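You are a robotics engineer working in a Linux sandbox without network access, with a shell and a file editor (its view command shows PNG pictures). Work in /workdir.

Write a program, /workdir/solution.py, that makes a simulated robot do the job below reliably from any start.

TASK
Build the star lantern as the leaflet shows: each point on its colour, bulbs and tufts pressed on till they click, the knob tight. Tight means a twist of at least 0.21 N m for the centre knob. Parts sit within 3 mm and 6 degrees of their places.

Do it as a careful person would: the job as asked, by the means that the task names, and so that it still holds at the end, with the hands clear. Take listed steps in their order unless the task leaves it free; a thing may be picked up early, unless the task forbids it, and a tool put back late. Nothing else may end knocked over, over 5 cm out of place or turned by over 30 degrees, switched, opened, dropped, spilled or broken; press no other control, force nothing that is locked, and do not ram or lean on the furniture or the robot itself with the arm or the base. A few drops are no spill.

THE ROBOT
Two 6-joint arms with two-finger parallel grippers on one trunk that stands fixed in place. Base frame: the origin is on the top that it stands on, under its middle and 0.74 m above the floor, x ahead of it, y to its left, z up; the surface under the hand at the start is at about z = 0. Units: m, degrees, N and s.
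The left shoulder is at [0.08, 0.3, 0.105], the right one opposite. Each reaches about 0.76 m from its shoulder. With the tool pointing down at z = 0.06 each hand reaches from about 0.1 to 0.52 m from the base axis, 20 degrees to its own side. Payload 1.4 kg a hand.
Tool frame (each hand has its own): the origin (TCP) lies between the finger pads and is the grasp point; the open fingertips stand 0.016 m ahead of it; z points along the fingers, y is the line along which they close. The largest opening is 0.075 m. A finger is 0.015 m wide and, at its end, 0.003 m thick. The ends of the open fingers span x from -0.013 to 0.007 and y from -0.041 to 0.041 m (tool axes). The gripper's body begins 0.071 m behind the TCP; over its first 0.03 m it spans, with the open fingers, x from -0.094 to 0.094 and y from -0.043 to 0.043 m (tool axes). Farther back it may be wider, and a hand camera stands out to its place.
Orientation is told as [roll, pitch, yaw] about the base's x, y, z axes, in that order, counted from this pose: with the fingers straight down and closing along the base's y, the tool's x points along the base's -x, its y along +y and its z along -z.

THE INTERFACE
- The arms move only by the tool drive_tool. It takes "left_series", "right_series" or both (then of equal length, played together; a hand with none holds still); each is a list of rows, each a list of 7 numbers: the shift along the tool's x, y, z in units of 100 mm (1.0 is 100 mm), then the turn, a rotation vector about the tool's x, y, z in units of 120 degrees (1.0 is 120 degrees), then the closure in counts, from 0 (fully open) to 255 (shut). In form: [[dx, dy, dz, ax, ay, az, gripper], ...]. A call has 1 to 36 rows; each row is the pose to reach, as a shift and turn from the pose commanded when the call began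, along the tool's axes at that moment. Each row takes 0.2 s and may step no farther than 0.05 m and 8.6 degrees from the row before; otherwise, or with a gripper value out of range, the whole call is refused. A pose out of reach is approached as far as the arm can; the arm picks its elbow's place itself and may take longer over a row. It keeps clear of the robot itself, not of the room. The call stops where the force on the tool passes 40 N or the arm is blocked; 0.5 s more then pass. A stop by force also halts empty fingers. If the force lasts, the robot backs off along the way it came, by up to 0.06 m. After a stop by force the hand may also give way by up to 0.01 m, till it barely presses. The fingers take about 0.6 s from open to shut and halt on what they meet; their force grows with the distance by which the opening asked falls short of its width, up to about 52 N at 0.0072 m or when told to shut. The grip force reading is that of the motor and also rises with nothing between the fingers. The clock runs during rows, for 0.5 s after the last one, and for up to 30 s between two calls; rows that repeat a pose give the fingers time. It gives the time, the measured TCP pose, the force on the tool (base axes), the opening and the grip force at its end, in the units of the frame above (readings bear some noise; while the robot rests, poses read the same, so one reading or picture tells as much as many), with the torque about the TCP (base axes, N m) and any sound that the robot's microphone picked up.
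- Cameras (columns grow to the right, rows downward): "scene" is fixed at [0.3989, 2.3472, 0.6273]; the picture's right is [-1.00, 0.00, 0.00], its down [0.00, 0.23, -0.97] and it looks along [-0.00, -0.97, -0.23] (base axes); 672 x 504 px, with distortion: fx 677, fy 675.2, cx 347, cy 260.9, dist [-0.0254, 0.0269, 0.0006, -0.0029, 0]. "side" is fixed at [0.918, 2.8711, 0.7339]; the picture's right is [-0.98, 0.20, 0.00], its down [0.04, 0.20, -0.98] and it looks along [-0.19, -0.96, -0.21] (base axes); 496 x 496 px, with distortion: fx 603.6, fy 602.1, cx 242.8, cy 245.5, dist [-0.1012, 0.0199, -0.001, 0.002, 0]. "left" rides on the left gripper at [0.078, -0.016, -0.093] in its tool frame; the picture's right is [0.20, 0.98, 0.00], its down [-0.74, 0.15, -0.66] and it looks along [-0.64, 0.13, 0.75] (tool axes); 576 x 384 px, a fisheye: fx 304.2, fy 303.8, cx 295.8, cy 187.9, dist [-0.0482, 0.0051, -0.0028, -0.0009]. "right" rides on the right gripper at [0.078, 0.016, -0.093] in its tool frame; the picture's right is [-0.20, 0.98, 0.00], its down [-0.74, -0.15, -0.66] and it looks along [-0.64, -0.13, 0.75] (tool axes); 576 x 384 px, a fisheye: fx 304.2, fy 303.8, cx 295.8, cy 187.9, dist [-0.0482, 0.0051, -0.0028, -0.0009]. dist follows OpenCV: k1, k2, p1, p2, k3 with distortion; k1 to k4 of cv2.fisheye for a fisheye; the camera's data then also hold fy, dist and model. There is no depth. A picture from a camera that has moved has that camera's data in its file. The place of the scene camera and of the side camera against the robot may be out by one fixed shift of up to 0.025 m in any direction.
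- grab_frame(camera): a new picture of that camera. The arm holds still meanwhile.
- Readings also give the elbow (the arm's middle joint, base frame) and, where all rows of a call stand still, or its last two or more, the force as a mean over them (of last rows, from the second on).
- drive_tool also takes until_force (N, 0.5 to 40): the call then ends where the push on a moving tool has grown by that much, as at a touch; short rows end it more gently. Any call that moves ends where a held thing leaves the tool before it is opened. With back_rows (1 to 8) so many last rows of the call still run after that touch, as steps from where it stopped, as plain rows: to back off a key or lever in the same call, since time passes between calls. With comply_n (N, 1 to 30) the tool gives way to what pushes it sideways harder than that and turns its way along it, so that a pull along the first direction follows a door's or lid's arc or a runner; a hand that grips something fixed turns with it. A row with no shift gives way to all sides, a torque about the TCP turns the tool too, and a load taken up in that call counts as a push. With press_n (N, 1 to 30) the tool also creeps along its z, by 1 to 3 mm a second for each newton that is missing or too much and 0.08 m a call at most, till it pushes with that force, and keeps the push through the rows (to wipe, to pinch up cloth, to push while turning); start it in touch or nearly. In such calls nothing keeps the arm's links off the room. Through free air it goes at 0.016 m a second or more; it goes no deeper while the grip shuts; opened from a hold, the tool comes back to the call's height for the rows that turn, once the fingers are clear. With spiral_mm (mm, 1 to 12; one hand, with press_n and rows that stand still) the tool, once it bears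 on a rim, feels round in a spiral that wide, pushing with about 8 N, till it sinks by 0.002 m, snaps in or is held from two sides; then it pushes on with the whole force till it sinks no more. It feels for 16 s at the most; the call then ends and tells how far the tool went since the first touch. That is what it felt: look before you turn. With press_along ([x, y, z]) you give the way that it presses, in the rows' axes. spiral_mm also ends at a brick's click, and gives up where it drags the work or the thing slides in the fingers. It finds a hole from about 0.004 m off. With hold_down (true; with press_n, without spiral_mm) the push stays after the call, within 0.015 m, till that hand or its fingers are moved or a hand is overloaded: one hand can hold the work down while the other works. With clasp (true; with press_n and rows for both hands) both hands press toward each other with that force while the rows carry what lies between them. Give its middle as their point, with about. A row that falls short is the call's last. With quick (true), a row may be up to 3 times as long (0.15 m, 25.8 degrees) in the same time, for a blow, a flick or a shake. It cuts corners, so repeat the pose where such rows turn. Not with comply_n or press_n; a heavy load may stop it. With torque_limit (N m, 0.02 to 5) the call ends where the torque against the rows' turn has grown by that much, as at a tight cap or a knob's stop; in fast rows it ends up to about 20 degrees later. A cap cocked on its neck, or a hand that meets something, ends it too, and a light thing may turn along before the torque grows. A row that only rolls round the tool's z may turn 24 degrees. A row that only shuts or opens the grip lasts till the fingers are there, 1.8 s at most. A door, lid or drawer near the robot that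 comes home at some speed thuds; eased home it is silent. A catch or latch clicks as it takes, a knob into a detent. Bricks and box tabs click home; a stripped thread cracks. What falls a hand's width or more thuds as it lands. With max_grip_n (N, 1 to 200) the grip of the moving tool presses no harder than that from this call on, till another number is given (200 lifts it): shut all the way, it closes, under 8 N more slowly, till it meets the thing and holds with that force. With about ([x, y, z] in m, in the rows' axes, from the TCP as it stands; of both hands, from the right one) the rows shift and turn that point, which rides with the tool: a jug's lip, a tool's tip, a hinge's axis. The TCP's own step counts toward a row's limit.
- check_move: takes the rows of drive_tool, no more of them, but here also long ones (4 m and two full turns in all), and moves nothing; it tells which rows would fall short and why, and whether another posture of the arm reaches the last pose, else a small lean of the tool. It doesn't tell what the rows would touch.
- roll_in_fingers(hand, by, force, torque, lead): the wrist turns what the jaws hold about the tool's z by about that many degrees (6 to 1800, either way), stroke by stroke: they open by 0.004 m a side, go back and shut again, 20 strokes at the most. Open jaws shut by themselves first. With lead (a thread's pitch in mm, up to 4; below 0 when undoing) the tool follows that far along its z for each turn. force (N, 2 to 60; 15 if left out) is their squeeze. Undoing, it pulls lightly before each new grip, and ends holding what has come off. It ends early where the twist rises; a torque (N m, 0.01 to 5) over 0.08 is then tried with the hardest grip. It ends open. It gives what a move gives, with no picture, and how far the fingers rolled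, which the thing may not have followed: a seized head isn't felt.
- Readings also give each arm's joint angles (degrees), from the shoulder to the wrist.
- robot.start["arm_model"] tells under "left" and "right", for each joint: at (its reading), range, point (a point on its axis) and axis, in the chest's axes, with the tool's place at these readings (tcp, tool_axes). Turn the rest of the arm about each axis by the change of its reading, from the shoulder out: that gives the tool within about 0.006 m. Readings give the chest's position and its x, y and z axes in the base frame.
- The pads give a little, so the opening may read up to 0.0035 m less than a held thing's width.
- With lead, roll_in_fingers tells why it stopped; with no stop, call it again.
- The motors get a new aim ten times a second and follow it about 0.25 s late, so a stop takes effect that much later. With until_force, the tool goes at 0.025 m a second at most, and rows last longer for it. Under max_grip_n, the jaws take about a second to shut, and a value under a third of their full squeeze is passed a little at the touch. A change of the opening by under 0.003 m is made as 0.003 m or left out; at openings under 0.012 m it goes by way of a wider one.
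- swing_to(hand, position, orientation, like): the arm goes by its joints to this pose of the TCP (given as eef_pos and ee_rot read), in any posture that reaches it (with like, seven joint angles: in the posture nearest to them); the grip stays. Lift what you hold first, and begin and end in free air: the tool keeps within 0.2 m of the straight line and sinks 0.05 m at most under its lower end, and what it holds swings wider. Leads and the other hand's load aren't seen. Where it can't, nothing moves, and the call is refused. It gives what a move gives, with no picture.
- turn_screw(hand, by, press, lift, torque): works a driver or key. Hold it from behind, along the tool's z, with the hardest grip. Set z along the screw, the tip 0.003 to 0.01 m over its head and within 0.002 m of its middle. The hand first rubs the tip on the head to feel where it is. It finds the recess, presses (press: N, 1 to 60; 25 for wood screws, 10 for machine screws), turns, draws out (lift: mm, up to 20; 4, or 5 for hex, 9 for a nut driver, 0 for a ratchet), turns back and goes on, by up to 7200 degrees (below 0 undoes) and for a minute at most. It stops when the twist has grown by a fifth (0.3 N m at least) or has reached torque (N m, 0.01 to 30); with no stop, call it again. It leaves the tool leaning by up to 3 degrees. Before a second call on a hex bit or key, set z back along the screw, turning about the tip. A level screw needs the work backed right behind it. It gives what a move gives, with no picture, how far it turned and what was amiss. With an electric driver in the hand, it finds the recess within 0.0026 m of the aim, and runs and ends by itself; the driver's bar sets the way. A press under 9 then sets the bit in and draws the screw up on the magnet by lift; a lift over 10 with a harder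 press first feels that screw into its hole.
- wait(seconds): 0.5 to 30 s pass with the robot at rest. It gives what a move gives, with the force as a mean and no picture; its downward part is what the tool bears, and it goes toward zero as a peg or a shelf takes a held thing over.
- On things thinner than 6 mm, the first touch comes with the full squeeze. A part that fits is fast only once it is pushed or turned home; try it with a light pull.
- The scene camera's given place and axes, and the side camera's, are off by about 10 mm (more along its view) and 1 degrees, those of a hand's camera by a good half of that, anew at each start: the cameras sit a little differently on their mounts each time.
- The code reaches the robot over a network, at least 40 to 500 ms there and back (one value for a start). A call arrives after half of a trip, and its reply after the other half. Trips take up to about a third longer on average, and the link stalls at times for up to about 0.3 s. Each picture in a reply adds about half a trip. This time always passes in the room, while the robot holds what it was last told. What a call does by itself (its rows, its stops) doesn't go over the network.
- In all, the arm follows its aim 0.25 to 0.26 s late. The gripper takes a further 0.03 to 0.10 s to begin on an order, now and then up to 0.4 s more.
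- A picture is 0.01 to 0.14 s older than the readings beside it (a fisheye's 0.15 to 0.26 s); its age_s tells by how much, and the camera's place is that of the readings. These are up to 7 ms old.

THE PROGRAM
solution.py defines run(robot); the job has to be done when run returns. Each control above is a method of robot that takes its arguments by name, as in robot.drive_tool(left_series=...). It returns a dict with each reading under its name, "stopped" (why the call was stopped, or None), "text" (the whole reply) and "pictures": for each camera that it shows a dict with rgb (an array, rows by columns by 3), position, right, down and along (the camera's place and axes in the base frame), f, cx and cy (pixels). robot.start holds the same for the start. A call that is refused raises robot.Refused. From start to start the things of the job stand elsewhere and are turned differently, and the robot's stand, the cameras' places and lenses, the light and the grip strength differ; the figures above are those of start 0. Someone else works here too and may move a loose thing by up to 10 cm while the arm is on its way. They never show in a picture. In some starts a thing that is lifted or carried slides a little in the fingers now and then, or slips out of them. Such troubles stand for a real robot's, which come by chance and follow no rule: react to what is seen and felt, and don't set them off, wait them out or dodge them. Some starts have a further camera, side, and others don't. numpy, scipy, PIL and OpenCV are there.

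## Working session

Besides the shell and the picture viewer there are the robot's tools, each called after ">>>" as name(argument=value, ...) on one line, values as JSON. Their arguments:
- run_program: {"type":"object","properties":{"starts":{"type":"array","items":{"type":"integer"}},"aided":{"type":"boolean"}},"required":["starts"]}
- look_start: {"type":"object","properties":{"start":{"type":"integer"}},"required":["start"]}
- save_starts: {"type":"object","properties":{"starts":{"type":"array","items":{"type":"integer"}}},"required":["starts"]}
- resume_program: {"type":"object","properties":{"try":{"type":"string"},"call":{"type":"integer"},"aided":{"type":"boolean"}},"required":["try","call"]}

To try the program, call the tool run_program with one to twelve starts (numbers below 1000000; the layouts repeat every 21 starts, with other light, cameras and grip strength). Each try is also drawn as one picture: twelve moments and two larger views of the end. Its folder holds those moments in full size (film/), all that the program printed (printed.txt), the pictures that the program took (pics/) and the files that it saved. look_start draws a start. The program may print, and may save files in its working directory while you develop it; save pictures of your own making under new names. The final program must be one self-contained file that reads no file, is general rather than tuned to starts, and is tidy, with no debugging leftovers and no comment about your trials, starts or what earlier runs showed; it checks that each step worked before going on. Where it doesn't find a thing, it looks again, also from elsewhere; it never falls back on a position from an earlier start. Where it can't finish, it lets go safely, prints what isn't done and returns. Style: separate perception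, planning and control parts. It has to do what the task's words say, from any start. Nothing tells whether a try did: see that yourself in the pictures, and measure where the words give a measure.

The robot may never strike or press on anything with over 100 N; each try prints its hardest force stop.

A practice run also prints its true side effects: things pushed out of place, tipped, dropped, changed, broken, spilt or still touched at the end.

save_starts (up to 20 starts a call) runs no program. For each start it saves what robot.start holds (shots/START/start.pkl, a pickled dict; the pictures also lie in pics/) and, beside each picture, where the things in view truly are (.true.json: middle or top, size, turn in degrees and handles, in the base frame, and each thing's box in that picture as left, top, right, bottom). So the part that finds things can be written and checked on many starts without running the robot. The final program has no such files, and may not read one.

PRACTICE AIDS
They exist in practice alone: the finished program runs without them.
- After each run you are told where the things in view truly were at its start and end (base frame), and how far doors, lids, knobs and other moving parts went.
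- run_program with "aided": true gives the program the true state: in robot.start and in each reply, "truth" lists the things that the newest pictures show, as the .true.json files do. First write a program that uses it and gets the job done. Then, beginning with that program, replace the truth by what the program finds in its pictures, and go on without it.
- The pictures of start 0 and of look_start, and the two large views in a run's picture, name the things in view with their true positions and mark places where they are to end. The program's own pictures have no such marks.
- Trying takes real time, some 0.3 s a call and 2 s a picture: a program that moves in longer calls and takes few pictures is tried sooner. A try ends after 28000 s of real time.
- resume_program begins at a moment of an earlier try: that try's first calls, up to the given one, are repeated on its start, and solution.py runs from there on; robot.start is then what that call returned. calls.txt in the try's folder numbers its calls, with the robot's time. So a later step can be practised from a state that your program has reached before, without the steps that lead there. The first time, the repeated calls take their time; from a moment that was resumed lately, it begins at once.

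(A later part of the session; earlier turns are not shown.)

```bash
cd /workdir && cat parts/45_search.py parts/50_room.py parts/52_views.py parts/55_grips.py
```

```text
# =============================================================================
# Perception: finding things and keeping track of them
# =============================================================================

AREA = (-0.15, 0.95), (-0.65, 0.85)
STANDING = {"bulb": 6 * MM}
NEW_SPREAD = np.array([0.008, 0.008, 0.0003, 0.002, 0.002, 0.1])


def table_grid(step, area=AREA):
    x, y = np.meshgrid(*[np.arange(low, high, step) for low, high in area])
    return np.c_[x.ravel(), y.ravel(), np.zeros(x.size)]


def votes(world, views, spots, places):
    """How well colour spots agree with the views, for each place (-0.5 to 0.5)."""
    total, weight = np.zeros(len(places)), np.full(len(places), 0.4)
    count = sum(len(points) for points, _ in spots)
    for view in views:
        distance = np.linalg.norm(places[:, :3, 3] - world.camera(view)[:3, 3], axis=1)
        nearness = np.minimum(0.3 / distance, 1.2) ** 2 / count
        for points, colour in spots:
            pixels, seen = world.in_sight(view, apply(places, points))
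            shares = view.picture.sample(view.picture.colours[COLOURS.index(colour)], pixels)
            total += nearness * (seen * (shares - 0.5)).sum(1)
            weight += nearness * seen.sum(1)
    return total / weight


def taken(world, points, but, margin=0.0):
    """Which points lie over another thing, or within margin of it."""
    out = np.zeros(len(points), bool)
    for thing in world.things:
        if thing not in but and thing.pose is not None and not thing.holder:
            local = apply(inverse(thing.pose), points)
            local[:, 2] = 3 * MM
            if thing.kind == "frame" or thing.shape.round:
                out |= np.hypot(local[:, 0], local[:, 1]) < min(thing.shape.radius, 0.145) + margin
            else:
                out |= np.any([(local @ faces[:, :3].T + faces[:, 3]).max(1) < margin for faces in thing.shape.faces], axis=0)
    return out


def candidates(world, views, thing, area):
    """The likeliest places of a thing that stands on the table, best first."""
    shape = thing.shape
    step = np.clip(shape.radius / 3.5, 3.5 * MM, 15 * MM)
    cells = table_grid(step, area) + UP * STANDING.get(thing.kind, 0)
    cells = cells[~taken(world, cells, [thing] + [t for t in world.things if t.kind == "block"], 6 * MM)]
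    points, colour = min(shape.spots, key=lambda spots: np.hypot(*spots[0].T[:2]).min())
    key = [(points[[np.hypot(*points.T[:2]).argmin()]] * [0, 0, 1], colour)]
    if thing.kind == "frame":
        score = votes(world, views, [(circle(0.008, 0.02, 3), "white")], pose(cells))
    else:
        score = votes(world, views, key, pose(cells))
    cells, score = cells[score > 0], score[score > 0]
    if shape.radius < 0.1 and len(cells):
        score += votes(world, views, [(circle(shape.radius + 0.013, 0.005, 6), "wood")], pose(cells))
    cells = cells[np.argsort(-score)[:2500 if shape.radius > 0.1 else 500]]
    if not len(cells):
        return
    yaws = np.arange(0, 360, 360 if shape.round else 15) * DEG
    places = pose(cells[:, None], turn(2, yaws)).reshape(-1, 4, 4)
    spots = shape.spots + shape.halo
    for stride in (4, 1):
        score = votes(world, views, [(p[::stride], c) for p, c in spots], places)
        best = np.argsort(-score)[:600]
        places, score = places[best], score[best]
    nearby = np.array(list(itertools.product((-1, -0.5, 0, 0.5, 1), repeat=3))) * [step, step, 12 * DEG * (not shape.round)]
    nearby, found = flat_pose(*np.unique(nearby, axis=0).T), []
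    for place in places[score > 0.05]:
        if all(np.linalg.norm(place[:3, 3] - other[:3, 3]) > 3 * step for other in found):
            found.append(place)
            score = votes(world, views, spots, place @ nearby)
            weights = np.exp(100 * (score - score.max()))
            middle = np.average(np.c_[nearby[:, :2, 3], yaw_of(nearby)], axis=0, weights=weights)
            yield place @ flat_pose(*middle)


def expected(world, view, thing):
    """Whether enough of a thing should show in a view to be worth a fit."""
    place = world.relative(view, thing)[0]
    if np.linalg.norm(place[:3, 3]) > min(0.3 + 8 * thing.shape.radius, 0.8):
        return False
    points = apply(place, thing.shape.edges(inverse(place)[:3, 3])[0][::3])
    seen = view.picture.inside(view.picture.project(points))
    seen[seen] = ~world.cover(view, thing)(points[seen])
    return seen.mean() > (0.06 if thing.mounted else 0.3 if thing.shape.radius > 0.1 else 0.55)


def confirm(world, views, thing):
    """Fits a thing in the views that should show it; returns how many agree and how many do not."""
    views = [view for view in views if expected(world, view, thing)]
    views.sort(key=lambda view: np.linalg.norm(world.relative(view, thing)[0][:3, 3]))
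    agreed = 0
    for view in views:
        fit, slopes = world.fit(view, thing)
        if fit.good:
            world.correct(slopes, fit.info, fit.pull)
            agreed += 1
    return agreed, len(views) - agreed


def find(world, views, things, area=AREA):
    """Looks for things of one kind in the views, and takes those that the views bear out into the world."""
    missing = [thing for thing in things if thing.pose is None]
    for place in itertools.islice(candidates(world, views, missing[0], area), len(missing) + 4) if missing else ():
        thing = missing[0]
        if taken(world, place[None, :3, 3], [t for t in world.things if t.kind == "block"])[0]:
            continue
        before = world.snapshot()
        world.put(thing, place, NEW_SPREAD * [1, 1, 1, 1, 1, not thing.shape.round])
        agreed, refused = confirm(world, views, thing)
        if agreed > refused / 2 and agreed >= min(len(views), 2) - (refused == 0):
            missing.pop(0)
            if not missing:
                break
        else:
            world.restore(before)
    return not missing


# =============================================================================
# Planning: free room and routes
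# =============================================================================

# Balls that fill one finger, row by row: z, first and last x, distance from the pad, radius (mm).
FINGER_ROWS = ((11.5, -6, 6, 1.5, 2.5), (6, -10, 5, 2, 3), (-1, -16, 4, 3, 3.5), (-9, -22, 3, 4, 4.5),
               (-19, -29, 1, 6, 6.5), (-31, -38, -1, 9, 9), (-45, -48, -4, 12, 11.5), (-63, -80, -5, 14, 14))


def hand_balls(side, opening, coarse=False):
    """Balls (x, y, z, radius) that fill the hand, in the tool's axes."""
    balls = [(x, s * (opening / MM / 2 + y), z, r) for z, back, front, y, r in FINGER_ROWS for s in (-1, 1)
             for x in np.linspace(back, front, int((front - back) / (1.6 * r)) + 2)]
    if coarse:
        balls = [(-10, 0, -20, 55), (-50, 0, -55, 60)]
    balls += [(x, y, -84, 24) for x in (-72, -44, -12) for y in (-24, 24)]
    balls += [(-44, 0, -125, 33), (-44, 0, -165, 35), (79, -16 * side, -94, 19), (50, -10 * side, -112, 18), (12, 0, -120, 20)]
    return np.array(balls) * MM


def load_balls(thing, held):
    """Small balls on the underside of a thing that has the pose held in the tool's axes."""
    corners = thing.shape.corners
    rim = along(outline(corners * [1, 1, 0], UP), 12 * MM)[0]
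    points = apply(held, np.vstack([rim, rim[::2] / 2]))
    return np.c_[points, np.zeros(len(points))]


def arm_balls(chain, angles, carried):
    """Centres and radii of the balls that the tool carries, followed by those of the arm."""
    places, rots = chain.links(angles)
    motor = rots[3][..., 0] * 0.06
    arm = [places[3], places[3] + motor, places[3] - motor] + [places[1] + (places[2] - places[1]) * s for s in (1, 0.66, 0.33, 0)]
    centres = np.concatenate([apply(pose(places[4], rots[5]), carried[:, :3]), np.stack(arm, -2)], -2)
    return centres, np.r_[carried[:, 3], 0.04, 0.035, 0.035, 0.045, 0.04, 0.04, 0.05]


def from_segment(points, a, b):
    a, b = np.asarray(a, float)[..., None, :], np.asarray(b, float)[..., None, :]
    share = np.clip(((points - a) * (b - a)).sum(-1) / ((b - a) ** 2).sum(-1), 0, 1)
    return np.linalg.norm(points - a - share[..., None] * (b - a), axis=-1)


class Room:
    """The room that one arm has among the things, the other arm and the robot's body.

    While a part is not found the arm keeps high, and while the wall is not found it keeps near the trunk.
    """

    ENOUGH, ROUTE_MARGIN, NEAR = 0.035, 0.022, np.array([0.39, 0.43])

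    def __init__(self, world, hand, opening, other, load=None, ignore=()):
        self.arm, self.other = world.arms[hand], other
        unknown = {thing.kind for thing in world.things if thing.pose is None and thing not in ignore}
        self.floor = 0.07 if unknown - {"leaflet", "block"} else 0.0
        self.walled = "leaflet" in unknown
        self.carried = hand_balls(self.arm.chain.side, opening)
        if load is not None:
            self.carried = np.vstack([self.carried, load])
        self.obstacles = [(t.shape, t.pose) for t in world.things if t.pose is not None and not t.holder and t not in ignore]

    def body_gap(self, angles):
        """The distance from the robot's own body, by a rough model of it."""
        chain = self.arm.chain
        centres, radii = arm_balls(chain, angles, self.carried)
        places = chain.links(angles)[0]
        own = np.minimum(from_segment(centres, chain.base * [1, 1, 0], chain.base) - 0.045,
                         from_segment(centres, places[0], places[1]) - 0.042)
        own[..., -4:] = 1
        plates = np.linalg.norm((np.abs(centres * [1, chain.side, 1] - [0.06, 0.3, 0]) - [0.035, 0.1, 0.02]).clip(0), axis=-1)
        mast = np.minimum(from_segment(centres, (-0.007, 0, 0), (-0.007, 0, 0.055)) - 0.05,
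                          from_segment(centres, (0, 0, 0.05), (-0.18, 0, 0.6)) - 0.028)
        return (np.minimum(np.minimum(own, plates), mast) - radii).min(-1)

    def gap(self, angles):
        """The distance from the table, the things and the other arm, up to ENOUGH."""
        centres, radii = arm_balls(self.arm.chain, angles, self.carried)
        points, radii = apply(self.arm.base, centres.reshape(-1, 3)), np.tile(radii, len(centres))
        gaps = np.minimum(points[:, 2] - radii - self.floor, self.ENOUGH)
        if self.walled:
            gaps = np.minimum(gaps, (self.NEAR - np.abs(points[:, :2])).min(1) - radii)
        for shape, place in self.obstacles:
            near = np.flatnonzero(np.linalg.norm(points - place[:3, 3], axis=1) < shape.extent + radii + self.ENOUGH)
            local = apply(inverse(place), points[near])
            low = local[:, 2] < shape.height + radii[near] + self.ENOUGH
            near, local = near[low], local[low]
            for faces in shape.faces if len(near) else ():
                gaps[near] = np.minimum(gaps[near], (local @ faces[:, :3].T + faces[:, 3]).max(1) - radii[near])
        for centre, radius in zip(*self.other):
            gaps = np.minimum(gaps, np.linalg.norm(points - centre, axis=1) - radii - radius - 0.02)
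        return gaps.reshape(len(centres), -1).min(1)

    def clearance(self, angles):
        return np.minimum(self.gap(angles), self.body_gap(angles))

    def route(self, start, goal, rng):
        """Joint waypoints of a short free way from start to goal, or None."""
        ends = np.array([start, goal])
        slack = self.clearance(ends) - 0.002

        def free(a, b):
            steps = np.linspace(a, b, int(np.abs(a - b).max() / (2 * DEG)) + 2)
            relief = slack + 0.06 * np.abs(steps[:, None] - ends).max(2)
            return np.all(self.clearance(steps) > np.minimum(relief.min(1), self.ROUTE_MARGIN))

        if free(start, goal):
            return ends
        chain = self.arm.chain
        for spread in (0.25, 0.5, 0.8):
            nodes = start + (goal - start) * rng.uniform(-0.2, 1.2, (400, 1)).clip(0, 1)
            nodes += rng.normal(0, spread, (400, 6)) * rng.uniform(0.3, 1, (400, 1)) * [0.6, 1, 1, 1, 1, 1]
            nodes = np.clip(nodes, np.maximum(chain.low + 4 * DEG, [-9, -9, 22 * DEG, -9, -1.2, -9]),
                            np.minimum(chain.high - 4 * DEG, [9, 9, 9, 9, 1.2, 9]))
            nodes = np.vstack([ends, nodes[self.clearance(nodes) > self.ROUTE_MARGIN + 0.005][:120]])
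            lengths = np.linalg.norm((nodes[:, None] - nodes) * [2, 2, 1.5, 1, 0.7, 0.5], axis=2) + 0.2
            proven = set()
            for _ in range(120):
                before = dijkstra(lengths, indices=1, return_predecessors=True)[1]
                way = [0]
                while way[-1] != 1 and before[way[-1]] >= 0:
                    way.append(before[way[-1]])
                if way[-1] != 1:
                    break
                for a, b in sorted(set(itertools.pairwise(way)) - proven):
                    if not free(nodes[a], nodes[b]):
                        lengths[a, b] = lengths[b, a] = 0
                        break
                    proven.add((a, b))
                else:
                    return nodes[way]
        return None


# =============================================================================
# Planning: where to look from
# =============================================================================

def sight(world, sample, cameras, points):
    """How well each camera pose shows each point (0 to 1); sample is any view by that camera."""
    local = apply(inverse(cameras), points)
    pixels, distance = sample.picture.project(local), np.linalg.norm(local, axis=-1)
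    seen = sample.picture.inside(pixels, 20) & (sample.picture.sample(world.hand_mask(sample), pixels) == 0)
    steep = (cameras[..., None, 2, 3] - points[:, 2]) / distance
    return seen * np.clip(0.28 / distance, 0, 1) ** 2 * np.clip(steep / 0.6, 0, 1)


def lookouts(room, rng, count=2500):
    """Free joint values at which the camera looks down on the table, and its poses there."""
    arm = room.arm
    angles = rng.uniform([-100, -45, 35, 15, -50, -110], [100, 70, 140, 85, 50, 110], (count, 6)) * DEG
    tools = arm.tool(angles)
    cameras = tools @ arm.mount
    keep = np.flatnonzero((tools[:, 2, 3] > 0.07) & (cameras[:, 2, 3] < 0.42) & (cameras[:, 2, 2] < -0.35))
    keep = keep[room.clearance(angles[keep]) > 0.03]
    return angles[keep], cameras[keep]


def effort(start, angles):
    return 1 + 0.25 * np.linalg.norm((angles - start) * [2, 2, 1.5, 1, 0.7, 0.5], axis=-1)


def telling_lookouts(world, room, sample, start, thing, rng):
    """Lookouts on a thing, first those that tell the most about the arm's errors."""
    angles, cameras = lookouts(room, rng)
    quality = sight(world, sample, cameras, apply(thing.pose, thing.shape.corners[::7])).mean(1)
    best = np.argsort(-quality)[:40]
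    doubts = []
    for q in angles[best]:
        slopes = world.relative(View(sample.hand, None, q, sample.lag, sample.opening), thing)[1] * np.repeat([1, 0.2], 3)[:, None]
        doubts.append(np.linalg.slogdet(np.eye(6) + slopes @ world.cov @ slopes.T / MM ** 2)[1])
    return angles[best[np.argsort(-np.array(doubts) * quality[best] / effort(start, angles[best]))]]


# =============================================================================
# Planning: grips
# =============================================================================

# How each kind is held: height of the fingertips on it, its width there (mm), and the squeeze (N).
GRIPS = {"bulb": (13.0, 18.0, 30), "point": (50.0, 15.7, 50), "rosette": (8.0, 27.7, 40),
         "knob": (3.5, 29.8, 50), "tuft": (6.0, 27.0, 30)}
FINGERTIPS = np.array([FINGER["tip"], FINGER["tip_back"]]) * [MM, 0, MM]
PAD = np.array([0, 0, 9 * MM])
HEADINGS = np.arange(0, 360, 15) * DEG
PITCHES = np.arange(-30, 66, 5) * DEG
OFF_FLAT = np.where(np.arange(len(HEADINGS)) % 3, 0.0, 0.0)


def grip_pose(kind, heading, pitch):
    """The tool's pose in the axes of a part that it holds."""
    rot = tool_turn(heading, pitch)
    place = -rot @ PAD
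    place[..., 2] = GRIPS[kind][0] * MM - (rot @ FINGERTIPS.T)[..., 2, :].min(-1)
    return pose(place, rot)


def approach_opening(kind):
    return (GRIPS[kind][1] + 18) * MM


def rise_of(kind):
    """How far the hand comes straight down on a part."""
    return 0.06 if kind == "point" else 0.04


def grip_costs(room, kind, place, rise=None):
    """How awkward each grip (pitch by heading) on a part at place is for one arm; inf where it fails."""
    tools = place @ grip_pose(kind, HEADINGS, PITCHES[:, None])
    low, low_margin = room.arm.solve(shifted(tools, UP * 0.008))
    high, high_margin = room.arm.solve(shifted(tools, UP * (rise or rise_of(kind))))
    margin = np.minimum(low_margin, high_margin)
    costs = np.full(margin.shape, np.inf)
    ok = margin > 2.5 * DEG
    if ok.any():
        gap = np.minimum(room.gap(low[ok]), room.gap(high[ok]) - 0.004)
        body = np.minimum(room.body_gap(low[ok]), room.body_gap(high[ok]))
        cost = ((np.broadcast_to(PITCHES[:, None], ok.shape)[ok] - 10 * DEG) / (35 * DEG)) ** 2
        cost += (low[ok][:, 4] / (45 * DEG)) ** 2 + (low[ok][:, 5] / (130 * DEG)) ** 2
        cost += 3 * np.exp(-margin[ok] / (4 * DEG)) + 12 * np.exp(-gap / 0.004) + 8 * np.exp(-body / 0.014)
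        costs[ok] = np.where((gap > 0.003) & (body > 0), cost, np.inf)
    return costs


def staging_spots(world, thing, yaw):
    """Places between the things where one of them can be set down, and the turns in which it fits at each."""
    others = np.array([t.home[:2] for t in world.things if t.home is not None])
    cells = table_grid(0.045, zip(others.min(0), others.max(0)))
    hull = ConvexHull(others).equations
    cells = cells[(cells[:, :2] @ hull[:, :2].T + hull[:, 2]).max(1) < 0.02]
    places = pose(cells, turn(2, yaw))
    rim = along(outline(thing.shape.corners * [1, 1, 0], UP), 15 * MM)[0]
    points = apply(places[:, None] @ pose(rot=turn(2, HEADINGS)), np.vstack([rim, rim[::3] / 2])).reshape(-1, 3)
    blocked = taken(world, points, [thing], 0.02) | (np.hypot(*points.T[:2]) < 0.08)
    blocked |= np.all(np.abs(np.abs(points[:, :2]) - [0.06, 0.3]) < [0.07, 0.125], axis=1)
    fits = ~blocked.reshape(len(cells), len(HEADINGS), -1).any(2)
    return places[fits.any(1)], fits[fits.any(1)]


class Transfer:
    """One carry of a part: the hand, its grip in the part's axes, and where the part goes."""

    def __init__(self, hand, grip, target, final, cost):
        self.hand, self.grip, self.target, self.final, self.cost = hand, grip, target, final, cost


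EXTRA_CARRY = 2.5


def plan_transfer(world, rooms, thing, goal, relay=True):
    """The first carry of the easiest way to bring a thing to goal, over staging spots if need be; or None."""
    def costs_at(place):
        return np.array([grip_costs(room, thing.kind, place) for room in rooms.values()])

    def any_way(costs):
        return np.broadcast_to(costs.min(-1, keepdims=True), costs.shape) if thing.shape.round else costs + OFF_FLAT

    source, at_goal = costs_at(thing.pose), costs_at(goal)
    onward, staged = any_way(at_goal), None
    if relay and thing.kind not in STANDING and (any_way(source) + onward).min() > EXTRA_CARRY + 1:
        spots, fits = staging_spots(world, thing, yaw_of(goal))
        at_spots = [costs_at(spot) for spot in spots]
        staged = np.array([[any_way(np.roll(costs, -k, -1)) for k in range(len(HEADINGS))] for costs in at_spots])
        for _ in range(2 if len(spots) else 0):
            rest = np.where(fits, EXTRA_CARRY + (staged + onward).min((2, 3, 4)), np.inf)
            via = staged + rest[:, :, None, None, None]
            onward = np.minimum(any_way(at_goal), via.min((0, 1)))
    total = source + onward + (0 if thing.shape.round else OFF_FLAT)
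    if not np.isfinite(total.min()):
        return None
    hand, pitch, heading = np.unravel_index(total.argmin(), total.shape)
    final = any_way(at_goal)[hand, pitch, heading] <= onward[hand, pitch, heading]
    target, costs, k = goal, at_goal, 0
    if not final:
        spot, k = np.unravel_index(via[:, :, hand, pitch, heading].argmin(), fits.shape)
        target, costs = spots[spot], at_spots[spot]
    if thing.shape.round:
        k = costs[hand, pitch].argmin() - heading
    grip = grip_pose(thing.kind, HEADINGS[heading], PITCHES[pitch])
    return Transfer(list(rooms)[hand], grip, target @ pose(rot=turn(2, HEADINGS[k])), final, total.min())


def plan_stroke(room, knob):
    """The pitch, first heading and clockwise sweep of the best stroke for turning a knob; or None."""
    costs = grip_costs(room, knob.kind, pose(knob.pose[:3, 3]), rise=0.015)
    best = None
    for pitch, row in zip(PITCHES, costs):
        for first in range(len(HEADINGS)):
            run = list(itertools.takewhile(lambda cost: cost < 6.5, np.roll(row[::-1], first + 1)[:14]))
            worth = len(run) - 1.5 * np.mean(run) if len(run) > 2 else -np.inf
            if worth > (best[0] if best else -np.inf):
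                best = worth, pitch, HEADINGS[first], (len(run) - 1) * HEADINGS[1]
    return best and best[1:]
```

```bash
cd /workdir && cat parts/60_control.py parts/65_rig.py parts/67_survey.py
```

```text
# =============================================================================
# Control
# =============================================================================

FRICTION = np.array([0.45, 0.22, 0.62, 0.68, 0.75, 0.75]) * DEG
FRICTION_PER_LOAD = np.array([0, 0.127, 0.093, 0.28, 0.28, 0]) * DEG
AIM_SCATTER = np.array([0.4, 0.6, 0.8, 0.5, 0.3, 0.3]) * DEG
OPENINGS, CLOSURES = (0, 0.008, 0.016, 0.028, 0.04, 0.057, 0.075), (255, 230, 200, 160, 120, 60, 0)
ROW_SHIFT, ROW_TURN, MOST_ROWS = 0.046, 8 * DEG, 36


class Trouble(Exception):
    """A step did not go as planned."""


def friction(weight):
    """How far a joint's command has to lead before the joint moves."""
    return FRICTION + FRICTION_PER_LOAD * np.abs(weight)


def closure_for(opening):
    return float(np.interp(opening, OPENINGS, CLOSURES))


class Arm:
    """Drives one arm by its joints, with the friction and the give of each allowed for."""

    def __init__(self, robot, hand, world):
        self.robot, self.hand, self.world = robot, hand, world
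        self.calibration, self.chain = world.arms[hand], CHAINS[hand]
        self.command = self.joints_in(robot.start)
        self.links = self.command - give(-gravity(self.chain, self.command))
        self.closure, self.heard = 0, ""
        self.read(robot.start)

    def joints_in(self, reply):
        rot = Rotation.from_euler("xyz", reply[f"{self.hand}_ee_rot"], degrees=True).as_matrix() @ DOWN
        return self.chain.solve(pose(reply[f"{self.hand}_eef_pos"], rot))[0]

    def read(self, reply):
        """Takes in a reply; a link stays where it was for as long as the slack of its joint allows."""
        self.reply, self.motors, self.opening = reply, self.joints_in(reply), reply[f"{self.hand}_opening"]
        self.heard += reply["text"] + "\n"
        weight, lead = gravity(self.chain, self.motors), self.command - self.motors
        limit = np.maximum(friction(weight), np.abs(lead) - AIM_SCATTER)
        most, least = (give(STIFFNESS * np.clip(lead + s * AIM_SCATTER, -limit, limit) - weight) for s in (1, -1))
        self.links = np.clip(self.links, self.motors - most, self.motors - least)
        self.world.follow(self.hand, self.motors)

    @property
    def angles(self):
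        return self.motors + self.calibration.lead(self.motors - self.links)

    @property
    def tool(self):
        return self.calibration.tool(self.angles)

    def view(self):
        picture = Picture(self.robot.grab_frame(camera=self.hand)["pictures"][self.hand])
        return View(self.hand, picture, self.motors, self.motors - self.links, self.opening)

    def rows(self, start, commands):
        """The rows of one call that lead from the command start through these commands."""
        moves = inverse(self.chain.tool(start)) @ self.chain.tool(np.array(commands))
        turns = Rotation.from_matrix(moves[:, :3, :3]).as_rotvec() / (120 * DEG)
        return {f"{self.hand}_series": np.c_[moves[:, :3, 3] * 10, turns, np.full(len(moves), self.closure)].tolist()}

    def steps_between(self, a, b, speed=1.0):
        """How many rows it takes from one set of joint values to another."""
        tools = self.chain.tool(np.linspace(a, b, 9))
        steps = np.array([difference(p, q) for p, q in itertools.pairwise(tools)]).reshape(-1, 2, 3)
        return int((8 * np.linalg.norm(steps, axis=2) / (ROW_SHIFT, ROW_TURN)).max() / speed) + 1

    def drive(self, commands, **options):
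        """Plays joint commands, a row each; returns why the robot stopped early, or None."""
        commands = np.clip(commands, self.chain.low + DEG / 2, self.chain.high - DEG / 2)
        commands = np.vstack([np.linspace(a, b, self.steps_between(a, b) + 1)[1:]
                              for a, b in itertools.pairwise([self.command, *commands])])
        for part in np.array_split(commands, (len(commands) - 1) // MOST_ROWS + 1):
            reply = self.robot.drive_tool(**self.rows(self.command, part), **options)
            self.command = self.joints_in(reply) if reply["stopped"] else part[-1]
            self.read(reply)
            if reply["stopped"]:
                log("STOP", reply["stopped"])
                self.regain()
                return reply["stopped"]
        return None

    def regain(self):
        """Makes the robot's commanded pose the one where the arm stands."""
        self.command = self.motors
        self.read(self.robot.swing_to(hand=self.hand, position=list(self.reply[f"{self.hand}_eef_pos"]),
                                      orientation=list(self.reply[f"{self.hand}_ee_rot"])))

    def command_for(self, angles, sense=0, load=0.0):
        """The command that brings the links to angles, each moving in its sense, against a load on the joints."""
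        weight = gravity(self.chain, angles)
        lead = sense * friction(weight) + load / STIFFNESS
        return angles - self.calibration.lead(give(STIFFNESS * lead - weight)) + lead

    def follow(self, path, hold=2, load=lambda angles: 0.0):
        """Carries the links through path, a row for each of its points."""
        at, commands = self.angles, []
        for angles in path:
            sense = np.where(np.abs(angles - at) > 0.02 * DEG, np.sign(angles - at), 0)
            at = np.where(sense, angles, at)
            commands.append(self.command_for(at, sense, load(at)))
        return self.drive(commands + commands[-1:] * hold)

    def travel(self, waypoints, speed=0.8):
        path = np.vstack([np.linspace(a, b, self.steps_between(a, b, speed) + 1)[1:] for a, b in itertools.pairwise(waypoints)])
        return self.follow(path)

    def line(self, goal, step=0.008):
        """Moves the tool straight to a pose."""
        start = self.tool
        twist = difference(goal, start)
        count = int(max(np.linalg.norm(twist[:3]) / step, np.linalg.norm(twist[3:]) / (4 * DEG))) + 2
        return self.follow(self.calibration.solve(np.array([nudged(start, twist * s) for s in np.arange(1, count + 1) / count]))[0])

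    def aim(self, point, goal, with_yaw=False):
        """Joint values at which a point of the tool lies as in the tool pose goal, by shoulder and wrist alone."""
        angles, target = self.angles, apply(goal, point[None])[0]
        axes, joints = ([0, 1, 2, 5], [1, 3, 4, 5]) if with_yaw else ([0, 1, 2], [1, 3, 4])
        for _ in range(3):
            tool = self.calibration.tool(angles)
            miss = np.r_[target - apply(tool, point[None])[0], difference(goal, tool)[3:]]
            slopes = self.chain.jacobian(angles, apply(self.chain.tool(angles), point[None])[0])
            angles[joints] += np.linalg.solve(slopes[axes][:, joints], miss[axes])
        return angles

    def miss(self, point, goal, with_yaw=False):
        """How far off its goal the point would come down by the shoulder alone."""
        step = (self.aim(point, goal, with_yaw) - self.angles)[3:]
        slopes = self.chain.jacobian(self.angles, apply(self.chain.tool(self.angles), point[None])[0])[:, 3:]
        return np.linalg.norm(np.r_[slopes[:2] @ step, with_yaw * 0.05 * slopes[5] @ step])

    def settle(self, point, goal, tolerance, with_yaw=False):
        """Trims the wrist until the shoulder alone will bring the point down on its goal."""
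        for _ in range(14):
            if self.miss(point, goal, with_yaw) < tolerance:
                return True
            step = (self.aim(point, goal, with_yaw) - self.angles) * [0, 0, 0, 1, 1, 1]
            step[np.abs(step) * [0, 0, 0, 0.22, 0.17, 0.07] < tolerance / 2] = 0
            before = self.angles
            self.follow([self.angles + 0.85 * step], hold=2)
            log("trim", step[3:] / DEG, (self.angles - before) / DEG, level=2)
        return False

    def dip(self, shoulder, rows=3):
        """Turns the shoulder alone to an angle."""
        return self.follow(np.linspace(self.angles, self.angles + (shoulder - self.angles[1]) * np.eye(6)[1], rows + 1)[1:])

    def pressing(self, point, force, twist=0.0):
        """The joint torques, by posture, with which a point of the tool pushes straight down and twists clockwise."""
        def load(angles):
            return self.chain.jacobian(angles, apply(self.chain.tool(angles), point[None])[0]).T @ [0, 0, -force, 0, 0, -twist]
        return load

    def push(self, point, goal, force):
        """Brings a point of the tool down to where the tool pose goal has it, and pushes there."""
        angles = self.aim(point, goal)
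        return self.drive([self.command_for(angles, 0, self.pressing(point, force)(angles))] * 5)

    def rest(self):
        return self.drive([self.command_for(self.angles)] * 3)

    def fingers(self, opening, **options):
        """Sets the fingers while the links stay where they are."""
        self.closure = closure_for(opening)
        return self.drive([self.command_for(self.angles)] * 6, **options)


PARKED = np.array([0, -35, 105, 70, 0, 0]) * DEG


class Rig:
    """Both arms among the things: moves that keep clear, and looks that keep the world up to date."""

    def __init__(self, robot, world):
        self.robot, self.world = robot, world
        self.arms = {hand: Arm(robot, hand, world) for hand in CHAINS}
        self.frame, self.leaflet, self.block = (next(t for t in world.things if t.kind == k) for k in ("frame", "leaflet", "block"))
        self.rng = np.random.default_rng(0)
        self.samples = {}

    def other(self, arm):
        return next(other for other in self.arms.values() if other is not arm)

    def held(self, arm):
        return next((thing for thing in self.world.things if thing.holder == arm.hand), None)

    def room(self, arm, opening=None, ignore=()):
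        other, held = self.other(arm), self.held(arm)
        balls = arm_balls(other.chain, other.angles, hand_balls(other.chain.side, other.opening, coarse=True))
        return Room(self.world, arm.hand, opening or arm.opening, balls, held and load_balls(held, held.pose), ignore)

    def go(self, arm, choices):
        """Takes the arm to the first of these joint values that it finds a way to."""
        room = self.room(arm)
        for angles in choices[:4]:
            route = room.route(arm.angles, angles, self.rng)
            if route is not None:
                if arm.travel(route):
                    raise Trouble("the arm met something on its way")
                return
        raise Trouble("there is no free way for the arm")

    def look(self, arm, *things):
        """Takes a picture and fits these things and the lantern in it; returns those that it bears out."""
        view, seen = arm.view(), []
        points = [part for part in self.frame.mounted if part.kind == "point"]
        for thing in dict.fromkeys((self.frame, *points, *things)):
            if thing in things or expected(self.world, view, thing):
                fit, slopes = self.world.fit(view, thing)
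                log_fit(self, view, thing, fit)
                if fit.good:
                    self.world.correct(slopes, fit.info, fit.pull)
                    seen.append(thing)
        return seen

    def park(self, arm):
        if np.abs(arm.angles - PARKED).max() > 8 * DEG:
            self.go(arm, [PARKED])

    def rooms_for(self, thing):
        """Each arm's room for handling a thing while the other arm is parked."""
        rooms = {}
        for hand, arm in self.arms.items():
            other = self.other(arm).chain
            balls = arm_balls(other, PARKED, hand_balls(other.side, 0, coarse=True))
            rooms[hand] = Room(self.world, hand, approach_opening(thing.kind), balls, None, [thing])
        return rooms


# =============================================================================
# Looking round
# =============================================================================

class Survey:
    """Finds things by looking where the table has not been seen well yet."""

    def __init__(self, rig, area=AREA):
        self.rig, self.world, self.area = rig, rig.world, area
        self.cells = table_grid((area[0][1] - area[0][0]) / 28, area) + UP * 0.02
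        self.seen = np.zeros(len(self.cells))
        self.views = []

    def take(self, arm):
        view = arm.view()
        self.views = self.views[-23:] + [view]
        self.seen = np.maximum(self.seen, sight(self.world, view, self.world.camera(view), self.cells))
        return view

    def interest(self):
        """How much each cell is worth a look: nothing behind the wall, under the frame or out of reach."""
        worth = ~taken(self.world, self.cells, [t for t in self.world.things if t.kind not in ("frame", "leaflet")])
        worth &= np.hypot(self.cells[:, 0] - 0.06, np.abs(self.cells[:, 1]) - 0.3) < 0.85
        if self.rig.leaflet.pose is not None:
            worth &= apply(inverse(self.rig.leaflet.pose), self.cells)[:, 0] < 0.2
        centre = (0.4, 0.1) if self.rig.frame.pose is None else self.rig.frame.pose[:2, 3]
        return worth * np.clip((0.7 - np.linalg.norm(self.cells[:, :2] - centre, axis=1)) / 0.2, 0.05, 1)

    def explore(self, arms):
        """Takes the one picture that shows the most that is new."""
        offers, interest = [], self.interest()
        for arm in arms:
            angles, cameras = lookouts(self.rig.room(arm), self.rig.rng)
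            gains = (sight(self.world, self.rig.samples[arm.hand], cameras[:250], self.cells) - self.seen).clip(0) @ interest
            gains /= effort(arm.angles, angles[:250])
            offers.append((gains.max(initial=0), arm, angles[np.argsort(-gains)]))
        _, arm, choices = max(offers, key=lambda offer: offer[0])
        self.rig.go(arm, choices)
        return self.take(arm)

    def find_large(self, thing, arms, tries):
        """Looks for the frame or the leaflet, in one picture after another."""
        for view in self.views[::-1] + [None] * tries:
            if find(self.world, [view or self.explore(arms)], [thing], self.area):
                return True
            if view is None and (self.interest() @ (self.seen > 0.2)) > 0.9 * self.interest().sum():
                self.seen *= 0.3
        return False

    def find_small(self, things, arms, batches):
        """Looks for the parts, with more pictures for as long as one is missing."""
        for count in batches:
            for _ in range(count):
                self.explore(arms)
            for name in dict.fromkeys(thing.name for thing in things):
                find(self.world, self.views, [thing for thing in things if thing.name == name], self.area)
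            if all(thing.pose is not None for thing in things):
                return True
            self.seen *= 0.5
        return False

    def calibrate(self, arm, count):
        """Learns an arm's errors from pictures of the frame taken in different postures."""
        for _ in range(count):
            choices = telling_lookouts(self.world, self.rig.room(arm), self.rig.samples[arm.hand], arm.angles,
                                       self.rig.frame, self.rig.rng)
            self.rig.go(arm, choices)
            confirm(self.world, [self.take(arm)], self.rig.frame)


def place_block(rig):
    """The block lies under the row of bulbs."""
    row = np.array([t.pose[:2, 3] for t in rig.world.things if t.kind == "bulb" and t.pose is not None])
    if len(row) > 1:
        direction = np.linalg.svd(row - row.mean(0))[2][0]
        rig.world.put(rig.block, flat_pose(*row.mean(0), bearing(direction)), np.zeros(6))


def look_round(rig):
    """Calibrates both arms and finds all things."""
    world, arms, survey = rig.world, list(rig.arms.values()), Survey(rig)
    for arm in arms:
        rig.samples[arm.hand] = survey.take(arm)
        world.fit_mount(rig.samples[arm.hand])
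    for arm in arms:
        arm.travel([arm.angles, PARKED])
    if not survey.find_large(rig.frame, arms, 20):
        raise Trouble("the star frame is not to be seen")
    if not survey.find_large(rig.leaflet, arms, 12):
        world.things.remove(rig.leaflet)
    for arm in arms:
        survey.calibrate(arm, 5)
        rig.go(arm, [PARKED])
    if rig.leaflet.pose is not None:
        world.loosen(rig.leaflet, NEW_SPREAD)
        confirm(world, survey.views, rig.leaflet)
    parts = [thing for thing in world.things if thing.kind in GRIPS]
    survey.find_small(parts, arms, (9, 5, 5, 5, 5))
    place_block(rig)
    for thing in world.things:
        thing.home = None if thing.pose is None else thing.pose[:3, 3]
```

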